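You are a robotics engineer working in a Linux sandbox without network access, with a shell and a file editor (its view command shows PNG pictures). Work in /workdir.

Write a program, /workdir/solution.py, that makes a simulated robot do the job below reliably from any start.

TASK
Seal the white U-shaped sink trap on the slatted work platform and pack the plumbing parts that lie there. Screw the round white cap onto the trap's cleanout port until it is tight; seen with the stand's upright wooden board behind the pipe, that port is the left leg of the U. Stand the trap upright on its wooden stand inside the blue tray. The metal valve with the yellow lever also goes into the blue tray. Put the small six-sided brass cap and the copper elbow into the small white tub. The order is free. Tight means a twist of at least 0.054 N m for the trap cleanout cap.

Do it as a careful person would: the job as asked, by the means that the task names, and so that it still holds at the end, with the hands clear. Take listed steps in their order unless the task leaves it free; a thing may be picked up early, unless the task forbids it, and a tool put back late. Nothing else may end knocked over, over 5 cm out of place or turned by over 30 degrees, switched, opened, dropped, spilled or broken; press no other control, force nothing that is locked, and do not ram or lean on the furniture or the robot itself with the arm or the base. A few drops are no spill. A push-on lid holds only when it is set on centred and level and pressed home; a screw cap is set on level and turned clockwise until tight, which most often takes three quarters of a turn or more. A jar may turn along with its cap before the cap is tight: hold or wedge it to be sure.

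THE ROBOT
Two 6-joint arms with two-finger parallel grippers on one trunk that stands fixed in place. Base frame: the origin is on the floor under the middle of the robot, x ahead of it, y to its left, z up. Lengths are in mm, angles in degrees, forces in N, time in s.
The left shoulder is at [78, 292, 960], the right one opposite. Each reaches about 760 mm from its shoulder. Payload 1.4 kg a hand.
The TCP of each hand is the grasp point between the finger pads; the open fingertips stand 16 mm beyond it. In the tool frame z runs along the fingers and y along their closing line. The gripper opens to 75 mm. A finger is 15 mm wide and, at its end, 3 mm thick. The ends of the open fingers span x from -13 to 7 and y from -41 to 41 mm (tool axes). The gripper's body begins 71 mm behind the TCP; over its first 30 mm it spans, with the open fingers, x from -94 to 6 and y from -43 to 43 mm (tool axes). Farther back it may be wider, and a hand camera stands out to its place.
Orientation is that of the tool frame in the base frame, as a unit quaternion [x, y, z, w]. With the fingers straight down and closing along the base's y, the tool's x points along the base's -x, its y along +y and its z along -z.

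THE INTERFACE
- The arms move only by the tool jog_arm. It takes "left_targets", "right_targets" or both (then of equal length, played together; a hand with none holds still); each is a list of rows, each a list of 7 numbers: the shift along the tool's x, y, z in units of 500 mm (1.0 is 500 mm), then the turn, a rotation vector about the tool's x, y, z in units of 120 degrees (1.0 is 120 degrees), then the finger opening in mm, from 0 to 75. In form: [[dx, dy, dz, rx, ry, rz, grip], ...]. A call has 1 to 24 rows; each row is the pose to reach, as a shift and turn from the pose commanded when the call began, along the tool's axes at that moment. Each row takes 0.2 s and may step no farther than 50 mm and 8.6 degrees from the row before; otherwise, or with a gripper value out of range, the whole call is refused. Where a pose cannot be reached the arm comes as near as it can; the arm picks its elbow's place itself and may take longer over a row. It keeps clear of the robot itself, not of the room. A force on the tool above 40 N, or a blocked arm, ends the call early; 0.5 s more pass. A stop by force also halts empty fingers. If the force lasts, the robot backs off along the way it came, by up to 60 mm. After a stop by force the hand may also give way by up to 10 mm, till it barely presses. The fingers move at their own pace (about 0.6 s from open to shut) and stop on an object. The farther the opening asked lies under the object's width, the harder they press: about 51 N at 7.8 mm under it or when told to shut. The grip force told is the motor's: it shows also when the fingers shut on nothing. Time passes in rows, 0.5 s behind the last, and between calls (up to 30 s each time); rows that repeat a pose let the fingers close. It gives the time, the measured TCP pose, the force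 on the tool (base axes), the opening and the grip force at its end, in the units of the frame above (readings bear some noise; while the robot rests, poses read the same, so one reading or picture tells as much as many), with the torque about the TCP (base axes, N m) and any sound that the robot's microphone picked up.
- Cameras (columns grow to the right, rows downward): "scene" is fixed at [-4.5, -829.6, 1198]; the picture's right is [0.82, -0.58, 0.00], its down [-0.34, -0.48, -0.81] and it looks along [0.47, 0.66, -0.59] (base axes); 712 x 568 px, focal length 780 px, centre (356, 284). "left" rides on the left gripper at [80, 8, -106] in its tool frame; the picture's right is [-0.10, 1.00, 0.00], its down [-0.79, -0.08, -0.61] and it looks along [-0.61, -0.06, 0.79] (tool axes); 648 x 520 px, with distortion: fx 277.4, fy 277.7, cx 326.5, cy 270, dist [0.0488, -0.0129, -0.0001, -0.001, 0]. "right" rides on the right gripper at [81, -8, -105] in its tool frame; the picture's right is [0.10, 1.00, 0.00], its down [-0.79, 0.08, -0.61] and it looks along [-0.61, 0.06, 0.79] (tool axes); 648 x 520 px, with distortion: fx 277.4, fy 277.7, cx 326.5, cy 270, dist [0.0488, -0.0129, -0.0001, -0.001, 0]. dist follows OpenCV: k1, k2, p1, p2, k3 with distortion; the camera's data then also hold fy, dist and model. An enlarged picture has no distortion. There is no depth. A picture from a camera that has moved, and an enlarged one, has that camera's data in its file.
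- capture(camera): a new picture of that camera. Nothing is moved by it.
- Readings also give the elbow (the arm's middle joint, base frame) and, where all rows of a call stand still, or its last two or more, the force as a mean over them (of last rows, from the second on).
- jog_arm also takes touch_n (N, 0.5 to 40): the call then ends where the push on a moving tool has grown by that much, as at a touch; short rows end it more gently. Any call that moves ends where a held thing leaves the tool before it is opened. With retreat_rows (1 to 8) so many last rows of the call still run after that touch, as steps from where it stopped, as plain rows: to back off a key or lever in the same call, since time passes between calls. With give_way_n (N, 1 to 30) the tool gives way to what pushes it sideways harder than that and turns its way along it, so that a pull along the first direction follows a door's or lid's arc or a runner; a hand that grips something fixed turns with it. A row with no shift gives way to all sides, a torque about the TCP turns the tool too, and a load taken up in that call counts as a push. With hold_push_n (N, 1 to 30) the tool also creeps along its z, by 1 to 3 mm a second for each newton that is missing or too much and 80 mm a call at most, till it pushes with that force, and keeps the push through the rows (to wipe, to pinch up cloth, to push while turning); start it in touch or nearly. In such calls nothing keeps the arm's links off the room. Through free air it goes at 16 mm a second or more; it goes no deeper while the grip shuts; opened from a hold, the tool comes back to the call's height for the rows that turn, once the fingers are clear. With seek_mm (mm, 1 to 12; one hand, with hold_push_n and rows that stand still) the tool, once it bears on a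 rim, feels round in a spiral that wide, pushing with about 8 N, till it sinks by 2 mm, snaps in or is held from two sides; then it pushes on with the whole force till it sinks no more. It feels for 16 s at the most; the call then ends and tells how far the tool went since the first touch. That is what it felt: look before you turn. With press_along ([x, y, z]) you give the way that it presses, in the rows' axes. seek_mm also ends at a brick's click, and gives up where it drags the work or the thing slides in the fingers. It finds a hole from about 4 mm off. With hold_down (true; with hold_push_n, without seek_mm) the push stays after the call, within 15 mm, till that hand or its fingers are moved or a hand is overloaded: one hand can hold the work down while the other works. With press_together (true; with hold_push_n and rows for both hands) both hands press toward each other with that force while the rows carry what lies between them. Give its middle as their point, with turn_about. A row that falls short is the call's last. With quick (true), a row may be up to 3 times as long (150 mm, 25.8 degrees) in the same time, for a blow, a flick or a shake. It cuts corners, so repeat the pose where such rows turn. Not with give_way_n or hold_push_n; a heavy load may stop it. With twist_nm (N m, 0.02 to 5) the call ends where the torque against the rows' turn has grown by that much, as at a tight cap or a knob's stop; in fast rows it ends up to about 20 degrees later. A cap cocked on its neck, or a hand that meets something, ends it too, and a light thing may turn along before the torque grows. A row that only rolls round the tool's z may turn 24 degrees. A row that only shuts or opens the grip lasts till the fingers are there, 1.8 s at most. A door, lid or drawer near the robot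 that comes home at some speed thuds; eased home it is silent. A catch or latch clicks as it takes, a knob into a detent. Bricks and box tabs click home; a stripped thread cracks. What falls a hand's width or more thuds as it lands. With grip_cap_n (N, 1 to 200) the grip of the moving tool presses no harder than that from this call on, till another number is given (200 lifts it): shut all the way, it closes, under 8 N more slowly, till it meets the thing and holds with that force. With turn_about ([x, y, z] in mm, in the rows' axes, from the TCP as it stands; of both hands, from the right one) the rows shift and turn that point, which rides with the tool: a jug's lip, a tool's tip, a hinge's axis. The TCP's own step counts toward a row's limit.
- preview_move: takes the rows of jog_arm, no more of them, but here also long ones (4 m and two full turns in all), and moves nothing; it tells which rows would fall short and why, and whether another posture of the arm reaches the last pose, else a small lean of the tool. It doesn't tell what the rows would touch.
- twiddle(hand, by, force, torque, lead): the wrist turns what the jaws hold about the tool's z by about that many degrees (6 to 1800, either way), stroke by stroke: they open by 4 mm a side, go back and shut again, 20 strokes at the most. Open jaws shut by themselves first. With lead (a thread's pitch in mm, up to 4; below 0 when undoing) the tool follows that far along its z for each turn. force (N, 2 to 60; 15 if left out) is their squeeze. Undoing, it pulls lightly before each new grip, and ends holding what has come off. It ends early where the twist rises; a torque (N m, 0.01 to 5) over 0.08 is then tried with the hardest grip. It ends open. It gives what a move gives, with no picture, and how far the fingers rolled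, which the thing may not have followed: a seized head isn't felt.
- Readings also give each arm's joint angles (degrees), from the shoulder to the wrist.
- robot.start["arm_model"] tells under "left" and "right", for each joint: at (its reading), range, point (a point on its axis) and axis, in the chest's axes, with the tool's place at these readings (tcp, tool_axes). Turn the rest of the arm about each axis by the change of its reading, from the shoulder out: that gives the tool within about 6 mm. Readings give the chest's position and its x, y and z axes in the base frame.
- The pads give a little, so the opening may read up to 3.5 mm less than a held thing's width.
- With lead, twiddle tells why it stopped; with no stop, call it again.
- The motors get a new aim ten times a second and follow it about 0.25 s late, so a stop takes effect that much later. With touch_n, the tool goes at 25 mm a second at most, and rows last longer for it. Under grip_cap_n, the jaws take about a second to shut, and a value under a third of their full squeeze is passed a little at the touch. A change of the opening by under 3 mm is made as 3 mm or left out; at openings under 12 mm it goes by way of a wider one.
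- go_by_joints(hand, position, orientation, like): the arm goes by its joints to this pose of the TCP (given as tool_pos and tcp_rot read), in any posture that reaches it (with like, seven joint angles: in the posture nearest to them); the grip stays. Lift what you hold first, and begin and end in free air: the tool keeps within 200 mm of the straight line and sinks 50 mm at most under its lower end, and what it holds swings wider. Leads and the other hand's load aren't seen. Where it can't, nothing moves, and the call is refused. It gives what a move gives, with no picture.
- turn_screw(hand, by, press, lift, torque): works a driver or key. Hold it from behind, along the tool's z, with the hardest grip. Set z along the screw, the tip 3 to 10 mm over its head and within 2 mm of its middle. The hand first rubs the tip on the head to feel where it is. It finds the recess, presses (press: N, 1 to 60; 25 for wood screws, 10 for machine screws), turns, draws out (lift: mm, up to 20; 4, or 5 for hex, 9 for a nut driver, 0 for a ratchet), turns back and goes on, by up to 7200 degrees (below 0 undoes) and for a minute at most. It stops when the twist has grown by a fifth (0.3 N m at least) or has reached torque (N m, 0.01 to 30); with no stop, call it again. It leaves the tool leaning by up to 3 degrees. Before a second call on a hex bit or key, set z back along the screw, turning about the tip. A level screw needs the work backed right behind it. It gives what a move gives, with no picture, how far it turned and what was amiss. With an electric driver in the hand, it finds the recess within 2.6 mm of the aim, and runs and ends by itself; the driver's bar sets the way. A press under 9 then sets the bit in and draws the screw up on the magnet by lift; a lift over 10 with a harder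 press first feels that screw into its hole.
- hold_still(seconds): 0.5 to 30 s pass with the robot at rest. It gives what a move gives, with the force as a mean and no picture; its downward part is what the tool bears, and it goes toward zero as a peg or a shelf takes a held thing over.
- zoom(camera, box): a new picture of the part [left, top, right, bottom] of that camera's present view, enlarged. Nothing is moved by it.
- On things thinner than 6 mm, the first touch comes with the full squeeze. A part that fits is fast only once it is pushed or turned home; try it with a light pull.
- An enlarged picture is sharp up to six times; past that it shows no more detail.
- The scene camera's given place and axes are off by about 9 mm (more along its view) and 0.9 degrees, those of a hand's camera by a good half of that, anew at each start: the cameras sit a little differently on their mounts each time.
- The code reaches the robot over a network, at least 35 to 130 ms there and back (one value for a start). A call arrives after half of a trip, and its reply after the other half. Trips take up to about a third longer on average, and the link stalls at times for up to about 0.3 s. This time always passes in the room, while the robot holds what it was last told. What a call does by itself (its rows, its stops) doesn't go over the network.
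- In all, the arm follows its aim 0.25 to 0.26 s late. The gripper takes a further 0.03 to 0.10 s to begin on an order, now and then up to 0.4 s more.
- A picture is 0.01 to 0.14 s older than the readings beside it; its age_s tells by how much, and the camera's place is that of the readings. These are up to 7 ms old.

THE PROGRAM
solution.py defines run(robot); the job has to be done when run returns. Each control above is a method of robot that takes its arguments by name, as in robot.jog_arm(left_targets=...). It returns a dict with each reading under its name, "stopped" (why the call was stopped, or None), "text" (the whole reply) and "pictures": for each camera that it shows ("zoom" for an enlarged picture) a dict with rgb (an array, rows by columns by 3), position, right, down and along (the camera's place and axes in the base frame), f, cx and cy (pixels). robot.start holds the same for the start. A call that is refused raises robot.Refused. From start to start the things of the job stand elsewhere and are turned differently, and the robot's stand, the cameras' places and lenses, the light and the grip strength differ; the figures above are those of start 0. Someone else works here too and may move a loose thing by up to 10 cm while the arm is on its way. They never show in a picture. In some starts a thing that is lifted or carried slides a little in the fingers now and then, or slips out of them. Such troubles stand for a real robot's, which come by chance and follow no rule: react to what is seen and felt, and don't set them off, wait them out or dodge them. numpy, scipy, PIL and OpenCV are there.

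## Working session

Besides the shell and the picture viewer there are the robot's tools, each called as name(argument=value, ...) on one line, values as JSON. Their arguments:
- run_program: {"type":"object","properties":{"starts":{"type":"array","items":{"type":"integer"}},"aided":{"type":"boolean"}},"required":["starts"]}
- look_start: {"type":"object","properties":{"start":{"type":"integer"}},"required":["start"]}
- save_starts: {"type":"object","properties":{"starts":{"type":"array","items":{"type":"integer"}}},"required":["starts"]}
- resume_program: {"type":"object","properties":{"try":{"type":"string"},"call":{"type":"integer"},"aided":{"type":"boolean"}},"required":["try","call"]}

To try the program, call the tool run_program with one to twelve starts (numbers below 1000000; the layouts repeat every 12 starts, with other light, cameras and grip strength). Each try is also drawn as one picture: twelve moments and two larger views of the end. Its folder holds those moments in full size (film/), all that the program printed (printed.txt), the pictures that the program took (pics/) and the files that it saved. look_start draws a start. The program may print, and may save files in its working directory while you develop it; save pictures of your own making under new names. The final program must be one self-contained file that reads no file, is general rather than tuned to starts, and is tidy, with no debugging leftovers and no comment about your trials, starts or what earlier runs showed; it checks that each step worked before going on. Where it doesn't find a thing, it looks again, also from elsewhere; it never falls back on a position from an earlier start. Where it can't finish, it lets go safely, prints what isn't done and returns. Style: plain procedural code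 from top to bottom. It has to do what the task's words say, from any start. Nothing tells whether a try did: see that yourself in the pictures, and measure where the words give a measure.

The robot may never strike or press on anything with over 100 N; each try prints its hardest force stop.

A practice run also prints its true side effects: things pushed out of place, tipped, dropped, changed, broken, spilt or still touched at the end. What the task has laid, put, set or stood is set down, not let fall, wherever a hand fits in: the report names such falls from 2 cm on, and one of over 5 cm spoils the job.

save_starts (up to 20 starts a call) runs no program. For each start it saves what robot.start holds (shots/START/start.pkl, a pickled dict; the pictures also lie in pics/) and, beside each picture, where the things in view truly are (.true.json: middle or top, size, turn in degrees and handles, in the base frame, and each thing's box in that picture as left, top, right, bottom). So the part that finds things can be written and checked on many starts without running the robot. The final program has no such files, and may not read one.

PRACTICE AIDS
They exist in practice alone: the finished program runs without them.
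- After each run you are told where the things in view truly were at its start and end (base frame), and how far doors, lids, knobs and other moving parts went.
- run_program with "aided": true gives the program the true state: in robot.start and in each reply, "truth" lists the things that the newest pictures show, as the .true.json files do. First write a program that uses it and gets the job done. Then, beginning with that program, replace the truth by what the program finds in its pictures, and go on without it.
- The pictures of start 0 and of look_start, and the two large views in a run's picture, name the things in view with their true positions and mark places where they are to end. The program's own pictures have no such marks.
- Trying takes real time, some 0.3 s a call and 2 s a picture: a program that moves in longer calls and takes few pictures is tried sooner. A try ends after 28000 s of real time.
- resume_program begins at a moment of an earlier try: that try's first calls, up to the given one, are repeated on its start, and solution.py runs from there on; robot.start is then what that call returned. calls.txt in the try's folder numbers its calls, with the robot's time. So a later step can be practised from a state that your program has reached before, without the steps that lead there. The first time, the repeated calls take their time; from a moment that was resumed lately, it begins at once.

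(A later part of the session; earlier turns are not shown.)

```bash
cd /workdir; ls; wc -l src/*; cat runs/015_start9/notes.txt | head -200
```

```text
dev
m.png
m0.png
m1.png
m2.png
mk.sh
mleft0.png
mleft1.png
mright0.png
mright1.png
pics
runs
shots
solution.py
src
start0
  305 src/a_geometry.py
  334 src/b_vision.py
  123 src/c_arm.py
  219 src/d_plan.py
   82 src/e_look.py
  351 src/f_task.py
 1414 total
[6 7s] look r (-57,-309,250;163)   | tray=1.05(-74,-336,0;74) trap=0.92(48,10,-0;65) tub?=0.81(169,-274,0;177) white?=0.56(170,-256,0;13)
[8 13s] look r (-59,-94,248;-167)   | tray=0.60 trap=0.96 tub=0.96(-17,311,0;87) white=1.00(-83,91,-0;1) valve=0.97(-15,207,-0;-174) elbow=1.09(-97,285,0;-93) brass=1.06(-92,165,-0;29)
[15 26s] look l (-54,342,253;170)   | trap=0.96 tub=1.06 white=0.97 valve=1.22 elbow=0.98 brass=1.08
[17 29s] look l (-99,157,248;143)   | tray=1.11 trap=1.02 tub=0.98 white=0.99 valve=0.98 elbow=0.94 brass=1.02
[20 39s] look l (-74,324,200;167)  tub | trap=0.99 tub=1.06(-16,310,0;88) white=0.95 valve=1.22 elbow=1.02 brass=1.14
[22 42s] look l (-154,307,199;160)  elbow | tray=1.01 tub=1.06 white=0.95 valve=1.11 elbow=0.99(-98,287,0;-95) brass=0.70
[24 44s] look l (-139,200,200;145)  brass cap | tray=1.04 trap=0.96 tub=1.02 white=0.95 valve=1.27 elbow=1.12 brass=1.09(-91,167,0;28)
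[24 44s] TAKE brass cap left w 26 tilt 34 cost 214 -> tub
[28 61s] look l (-98,164,77;178)  brass cap | trap=1.08 tub=0.88 white=1.01 valve=1.04 elbow=1.52 brass=1.13(-91,165,0;26)
[31 67s] held 28.5 56.7 [ 0.1 -0.   0. ]
[36 76s] look l (-12,326,101;-108)  tub | tub=0.85(-15,312,0;89) elbow?=0.40
[36 76s] place (-9,333,10;104) (21,-6,10;15)
[38 82s] LET GO brass cap (-9,331,9;104) 28.5
[45 95s] look l (-75,325,199;167)  tub | trap=0.98 tub=1.06(-17,311,0;89) white=0.99 valve=1.04 elbow=1.12 brass=1.09
[47 98s] look l (-154,307,200;161)  elbow | tray=0.91 tub=1.04 white=0.94 valve=1.15 elbow=1.05(-98,285,0;-95) brass=1.00
[47 98s] TAKE elbow left w 25 tilt 0 cost 128 -> tub
[51 105s] look l (-116,275,78;175)  elbow | trap=0.96 tub=1.01 white=0.96 elbow=1.36(-98,285,0;-95)
[54 110s] held 23.4 56.8 [-0.4  0.  -0.8]
[59 120s] look l (-19,275,101;-92)  tub | tub=0.90(-16,312,0;86) valve=0.86
[59 120s] place (-26,295,3;-4) (-18,9,3;-90)
[61 126s] LET GO elbow (-24,296,5;-4) 23.4
[68 141s] look r (-126,-307,198;159)  tray | tray=0.91(-71,-330,0;73) trap?=0.57
[71 150s] look l (-68,238,201;156)  valve | tray=0.93 trap=0.81 tub=1.02 white=0.96 valve=1.31(-14,209,-0;-176) elbow=1.19 brass=1.12
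[71 150s] TAKE valve right w 27 tilt 34 cost 89 -> tray
[77 177s] look r (-53,206,78;-176)  valve | trap=0.75 tub=0.93 white=1.01 valve=0.97(-14,216,-0;-173) brass?=0.37
[80 183s] held 25.6 57.0 [-1.3  0.  -0.2]
[86 198s] look r (-109,-389,98;149) NOT-ALIGNED tray |
[88 201s] look r (-128,-376,199;150)  tray | tray=0.95(-74,-334,-0;74)
[91 206s] look r (-112,-393,96;149) NOT-ALIGNED tray |
[94 211s] look r (-132,-379,198;149)  tray | tray=0.87(-75,-334,-0;74)
[97 216s] look r (-114,-392,97;149) NOT-ALIGNED tray |
[100 220s] look r (-132,-380,199;149)  tray | tray=0.87(-73,-333,0;74)
[103 225s] look r (-110,-394,97;149) NOT-ALIGNED tray |
[106 229s] look r (-130,-380,199;149)  tray | tray=0.95(-74,-331,-0;74)
[109 234s] look r (-112,-391,96;149) NOT-ALIGNED tray |
[112 239s] look r (-130,-378,201;149)  tray | tray=0.92(-73,-331,-0;74)
[112 239s] PRINT Trouble: there is no way to put the valve down as planned
[116 247s] look r (-30,-114,52;135)   | tray=1.05 trap=0.74
[116 247s] place (0,-140,0;135) (0,-140,0;135)
[121 255s] LET GO valve (-1,-139,10;135) 25.6
[127 265s] look r (-125,-311,201;159)  tray | tray=0.86(-75,-331,0;74) valve=1.18
[129 269s] look r (-64,-144,200;-173)  valve | tray=0.94 trap=1.06 white=0.97 valve=0.80(-3,-134,-0;136)
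[129 269s] TAKE valve right w 35 tilt 40 cost 65 -> tray
[133 289s] look r (-7,-130,78;136)  valve | tray=1.07 valve=0.79(-2,-134,-0;137)
[136 295s] held 33.0 57.1 [ 1.5 -0.   0.3]
[141 304s] look r (-97,-395,94;150) NOT-ALIGNED tray |
[143 308s] look r (-143,-368,200;150)  tray | tray=1.07(-73,-329,-0;73)
[145 312s] look r (-104,-394,95;148) NOT-ALIGNED tray |
[147 316s] look r (-148,-364,200;149)  tray | tray=1.04(-73,-329,-1;73)
[149 319s] look r (-96,-394,95;149) NOT-ALIGNED tray |
[151 323s] look r (-141,-368,200;149)  tray | tray=0.92(-74,-329,-1;74)
[153 327s] look r (-97,-396,94;149) NOT-ALIGNED tray |
[155 331s] look r (-141,-366,200;149)  tray | tray=0.97(-73,-329,-1;74)
[157 334s] look r (-95,-394,94;149) NOT-ALIGNED tray |
[159 338s] look r (-140,-367,200;149)  tray | tray=0.96(-72,-330,-1;74)
[159 338s] PRINT Trouble: there is no way to put the valve down as planned
[163 347s] look r (-103,-81,47;157)   | tray=0.96 trap=1.04
[163 347s] place (-97,-84,0;158) (-97,-84,0;158)
[165 351s] LET GO valve (-95,-83,1;157) 33.0
[171 362s] look r (-127,-310,200;159)  tray | tray=0.87(-71,-331,-1;74) trap?=0.39 valve=1.19
[173 366s] look r (-154,-100,199;-164)  valve | tray=0.93 trap=1.05 tub=0.96 white=1.04 valve=1.01(-96,-82,-0;157) brass=1.04
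[173 366s] TAKE valve right w 35 tilt 34 cost 65 -> tray
[177 385s] look r (-100,-81,79;157)  valve | tray=1.03 trap=1.02 valve=1.21(-95,-83,-1;158)
[180 391s] held 33.0 57.1 [0.2 0.  0.4]
[185 400s] look r (-99,-395,96;149) NOT-ALIGNED tray |
[187 404s] look r (-146,-366,200;149)  tray | tray=0.88(-72,-329,-1;74)
[189 408s] look r (-92,-398,95;148) NOT-ALIGNED tray |
[191 411s] look r (-137,-369,202;149)  tray | tray=0.92(-72,-326,0;73)
[193 415s] look r (-102,-392,95;148) NOT-ALIGNED tray |
[195 418s] look r (-148,-363,200;149)  tray | tray=0.91(-73,-327,0;73)
[197 422s] look r (-103,-391,96;148) NOT-ALIGNED tray |
[199 426s] look r (-149,-362,200;150)  tray | tray=0.96(-74,-327,-0;74)
[201 429s] look r (-101,-392,95;149) NOT-ALIGNED tray |
[203 433s] look r (-148,-363,200;149)  tray | tray=0.82(-74,-326,0;74)
[203 433s] PRINT Trouble: there is no way to put the valve down as planned
[207 442s] look r (-99,-79,48;112)   | tray=1.12
[207 442s] place (-97,-84,0;112) (-97,-84,0;112)
[209 445s] LET GO valve (-93,-86,6;113) 33.0
[215 457s] look r (-128,-307,198;159)  tray | tray=0.87(-73,-333,0;74) trap?=0.39 valve=1.08
[217 461s] look r (-151,-105,199;-164)  valve | tray=0.85 trap=1.03 tub=0.97 white=1.00 valve=1.13(-93,-85,-0;113) brass=0.98
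[217 461s] TAKE valve right w 35 tilt 34 cost 64 -> tray
[221 482s] look r (-95,-80,77;112)  valve | tray=0.99 valve=1.02(-54,-54,-0;118)
[221 482s] PRINT Trouble: the valve has to be taken another way
[224 489s] look r (-130,-306,199;160)  tray | tray=0.96(-73,-332,-0;73) trap?=0.38 valve=1.14
[226 493s] look r (-111,-75,198;-162)  valve | tray=0.74 trap=1.02 tub=0.97 white=1.00 valve=1.13(-54,-53,-0;117) brass=1.02
[226 493s] TAKE valve right w 27 tilt 10 cost 69 -> tray
[231 515s] look r (-38,-82,81;-63)  valve | trap=1.00 tub=0.71 white=0.94 valve=0.91(-54,-54,-0;117)
[235 523s] held 25.6 56.8 [-0.2  0.   0.5]
[241 537s] look r (-123,-381,96;149)  tray |
[243 540s] look r (-149,-364,199;149)  tray | tray=0.87(-72,-330,0;74)
[245 542s] look r (-117,-383,98;149)  tray |
[247 545s] look r (-144,-366,199;149)  tray | tray=1.07(-73,-329,-0;73)
[249 548s] look r (-126,-378,97;148)  tray |
[251 551s] look r (-148,-365,200;149)  tray | tray=0.95(-73,-328,-1;74)
[253 554s] look r (-128,-375,95;149) NOT-ALIGNED tray |
[255 557s] look r (-146,-364,198;149)  tray | tray=0.95(-73,-327,-1;74)
[257 560s] look r (-127,-375,94;149) NOT-ALIGNED tray |
[259 563s] look r (-144,-366,199;149)  tray | tray=0.94(-73,-329,-1;74)
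[259 563s] PRINT Trouble: there is no way to put the valve down as planned
[263 572s] look r (-81,-98,48;157)   | tray=0.68 trap=0.97
[263 572s] place (-49,-112,0;-22) (-49,-112,0;-22)
[265 575s] LET GO valve (-42,-110,5;-22) 25.6
[271 586s] look r (-126,-308,201;159)  tray | tray=0.97(-72,-330,0;73) trap?=0.33 valve=1.08
[273 590s] look r (-102,-123,199;-169)  valve | tray=0.97 tub=0.95 white=1.03 valve=1.01(-43,-110,-0;-21) brass=1.10
[273 590s] TAKE valve right w 35 tilt 40 cost 65 -> tray
[277 609s] look r (-47,-108,77;159)  valve | tray=1.01 trap=1.02 valve=1.14(-42,-111,-1;-21)
[280 615s] held 33.0 56.5 [0.6 0.  0.6]
[285 624s] look r (-95,-397,96;149) NOT-ALIGNED tray |
[287 628s] look r (-143,-370,200;149)  tray | tray=0.89(-73,-331,0;74)
[289 632s] look r (-98,-397,96;149) NOT-ALIGNED tray |
[291 636s] look r (-144,-368,200;149)  tray | tray=0.92(-73,-328,0;73)
[293 640s] look r (-97,-395,94;148) NOT-ALIGNED tray |
[295 643s] look r (-142,-366,201;149)  tray | tray=0.92(-72,-327,0;73)
[297 647s] look r (-95,-394,95;148) NOT-ALIGNED tray |
[299 651s] look r (-142,-365,200;149)  tray | tray=0.95(-74,-328,-0;74)
[301 655s] look r (-98,-393,95;149) NOT-ALIGNED tray |
[303 659s] look r (-145,-364,201;149)  tray | tray=0.97(-73,-327,-0;74)
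[303 659s] PRINT Trouble: there is no way to put the valve down as planned
[307 667s] look r (-53,-110,48;157)   | tray=0.94 trap=1.03
[307 667s] place (-49,-112,0;-22) (-49,-112,0;-22)
[309 671s] LET GO valve (-46,-112,0;-23) 33.0
[315 684s] look r (-129,53,199;-143)  white cap | trap=1.05 white=1.09(-83,91,-0;0) valve=1.13
[317 687s] look r (-57,-29,201;-157)  trap | tray?=0.33 trap=1.07(48,12,0;65) tub=1.00 white=1.04 valve=1.02 elbow?=0.52 brass=1.08
[317 687s] TAKE trap right w 42 tilt 20 cost 78 -> None
[321 694s] look r (41,3,177;-145)  trap | trap=1.03(48,13,0;65) tub=0.97 white=1.04 brass=0.96
[324 700s] held 40.0 56.6 [-1.4  0.  -0.3]
[327 703s] look r (-7,-11,144;-143)   | tub=1.01 white=1.02 brass=0.60
[327 703s] place (0,0,0;68) (0,0,0;68)
[329 707s] LET GO trap (-3,-2,-1;67) 40.0
[334 716s] look r (-127,55,198;-143)  white cap | trap=1.04 white=1.09(-83,90,-0;0) valve=1.17
[336 719s] look r (-59,-27,200;-157)  trap | tray?=0.33 trap=1.09(-1,-5,0;67) tub=0.99 white=1.03 valve=1.00 elbow?=0.48 brass=1.02
[336 719s] TAKE white cap right w 50 tilt 20 cost 7 -> trap
[340 727s] look r (-86,91,74;157)  white cap | tray?=0.31 trap=0.97 white=1.00(-84,92,-0;-0) valve=1.12
[343 733s] held 49.0 57.2 [-1.9 -0.  -1.1]
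[347 742s] look r (-6,-13,185;-135)  trap | trap=1.08(-2,-4,0;67) tub=0.98 brass=0.94
[347 742s] place (-5,-11,142;67) (-8,0,142;0)
[349 745s] look r (-6,-13,177;-135)   | trap=1.05 tub=0.98 brass=0.85
[349 745s]    offset [ 0.9 -0.  26.4] turned 0 trap (-2,-4,0;67) hold [ 4.1  0.  20.3]
[351 747s] look r (-7,-13,168;-135)   | trap=1.02 tub=0.99 brass=0.83
[351 747s]    offset [-0.   0.6 17.3] turned 0 trap (-2,-5,0;67) hold [ 4.2  0.1 20.3]
[353 749s] look r (-3,-13,166;-135)   | trap=1.05 tub=0.99 brass=0.71
[353 749s]    offset [ 2.2 -3.3 15.2] turned 0 trap (-2,-4,0;67) hold [ 4.2  0.  20.2]
[355 752s] look r (-9,-14,159;-136)   | trap=0.98 tub=0.99 brass?=0.57
[355 752s]    offset [-2.8  0.7  8.7] turned 0 trap (-2,-3,0;67) hold [ 4.2  0.  20.2]
[357 755s] look r (-5,-12,152;-136)   | trap=1.04 tub=0.98 brass?=0.52
[357 755s]    offset [-0.4 -2.4  1.8] turned 0 trap (-1,-1,0;67) hold [ 4.1  0.1 20.2]
[359 758s] look r (-5,-13,179;-135)  trap | trap=1.09(-1,-2,0;67) tub=0.99 brass=0.87
[359 758s] place (-4,-9,142;67) (-8,-0,142;0)
[361 761s] look r (-5,-11,178;-135)   | trap=1.06 tub=0.99 brass=0.84
[361 761s]    offset [ 1.4 -1.9 27.3] turned 0 trap (-2,-2,0;67) hold [ 3.6  0.1 20.2]
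[363 763s] look r (-8,-13,169;-135)   | trap=1.03 tub=1.00 brass=0.80
[363 763s]    offset [-0.9  1.3 18.8] turned 0 trap (-2,-3,0;67) hold [ 3.8  0.2 20.2]
[365 766s] look r (-6,-11,165;-135)   | trap=1.04 tub=0.99 brass=0.68
[365 766s]    offset [ 1.9 -0.8 15. ] turned 0 trap (-2,-3,0;67) hold [ 3.8  0.2 20.1]
[367 768s] look r (-9,-14,159;-136)   | trap=1.00 tub=0.97 brass?=0.57
[367 768s]    offset [-1.9  2.4  8.9] turned 0 trap (-1,-3,0;68) hold [ 3.6  0.2 20.1]
[369 771s] look r (-5,-13,157;-135)   | trap=1.05 tub=1.00 brass?=0.59
[369 771s]    offset [ 1.4 -0.2  7.2] turned 0 trap (-1,-4,0;66) hold [ 3.5  0.4 20.1]
[371 776s] look r (-6,-10,156;165)   | trap=1.04 valve=1.14
[371 776s]    offset [ 0.8 -0.4  6.1] turned 0 trap (0,-4,0;65) hold [ 3.4  0.4 20.1]
[373 780s] look r (-4,-9,156;105)   | tray=1.04 trap=0.86 valve=1.03
[373 780s]    offset [ 0.1 -0.4  5.6] turned 59 trap (-0,-5,0;64) hold [ 3.4  0.3 20.1]
[373 780s] LET GO white cap (-3,-12,136;-52) 49.0
[376 786s] TAKE trap right w 50 tilt 0 cost 0 -> None
[380 798s] look r (-5,-15,203;-76)  trap | trap=1.04(-0,-3,0;65) tub=0.80 valve=1.12 elbow?=0.48 brass=0.62
[385 806s] held 49.0 56.9 [0.2 0.  0.4]
[387 810s] look r (-3,-12,150;-134)   | trap=1.12 tub=0.93 valve=1.05
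[387 810s]    offset [ 1.  -0.3  4.7] turned 118 trap (-0,-5,0;65) hold [-0.3  0.3 15.6]
[389 815s] look r (-3,-14,149;166)   | tray?=0.35 trap=1.08 valve=1.07
[389 815s]    offset [ 1.5 -0.9  3.5] turned 178 trap (0,-7,0;65) hold [-0.7  0.8 15.6]
[391 819s] look r (-3,-14,149;106)   | tray=1.03 trap=0.94 valve=1.13
[391 819s]    offset [ 0.6 -1.1  3. ] turned 238 trap (-0,-8,0;64) hold [-0.7  0.8 15.6]
[393 822s] look r (-4,-13,148;86)   | tray?=0.55 trap=0.87
[393 822s]    offset [0.7 0.1 2.6] turned 298 trap (-0,-7,0;65) hold [ 0.2  0.5 15.7]
[393 822s] LET GO white cap (-3,-13,133;108) 49.0
[396 827s] TAKE trap right w 50 tilt 0 cost 0 -> None
[401 843s] look r (-0,-14,203;-50)  trap | trap=1.04(-1,-4,0;64) tub=0.93 valve=0.98
[404 849s] held 49.0 57.6 [ 0.8 -0.  -1. ]
[406 853s] look r (-3,-12,148;-110)   | trap=1.11 valve=0.74
[406 853s]    offset [1.  0.  1.3] turned 318 trap (0,-6,0;64) hold [-1.1  0.3 17.1]
[408 857s] look r (-3,-13,148;-171)   | trap=1.05 tub?=0.43 valve=1.13
[408 857s]    offset [ 0.7 -0.2  0.5] turned 378 trap (1,-7,0;64) hold [-0.9  0.3 17.2]
[410 862s] look r (-3,-15,147;129)   | tray=1.04 trap=0.98 valve=1.12
[410 862s]    offset [-0.4 -0.7 -0. ] turned 439 trap (1,-9,0;64) hold [-1.5  0.7 17.2]
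[412 864s] look r (-3,-15,147;109)   | tray=1.04 trap=0.95 valve=1.06
[412 864s]    offset [ 0.3 -0.5 -0.5] turned 499 trap (1,-10,0;63) hold [-1.5  0.7 17.2]
[414 867s] look r (-3,-17,147;90)   | tray?=0.44 trap=0.86
[414 867s]    offset [ 0.4  0.5 -0.7] turned 517 trap (2,-12,0;61) hold [-0.9  0.5 17.3]
[414 867s] LET GO white cap (-2,-18,129;-113) 49.0
[417 872s] TAKE trap right w 50 tilt 0 cost 0 -> None
[422 887s] look r (-3,-21,196;-46)  trap | trap=1.02(2,-8,0;61) tub=0.98 valve=0.99 brass=1.02
[425 893s] held 49.0 56.6 [0.5 0.  0.3]
[427 895s] look r (-1,-13,145;-64)   | trap=1.04 valve=1.11
[427 895s]    offset [ 0.1  0.5 -0.5] turned 535 trap (3,-7,0;50) hold [-0.7  0.2 15.8]
[429 898s] look r (-1,-10,145;-85)   | trap=1.00 tub?=0.36 valve=0.90
[429 898s]    offset [ 0.6  1.1 -0.5] turned 542 trap (5,-7,0;29) hold [-0.7  0.2 15.9]
[429 898s] LET GO white cap (-1,-9,130;-152) 49.0
[435 911s] look r (-130,-313,199;158)  tray | tray=0.96(-74,-334,0;74) trap?=0.38 valve=1.18
[437 916s] look r (-56,-32,199;-159)  trap | trap=1.06(5,-5,0;28) tub=1.00 valve=1.06 elbow?=0.33 brass=0.99
[437 916s] TAKE trap right w 50 tilt 0 cost 3 -> tray
```

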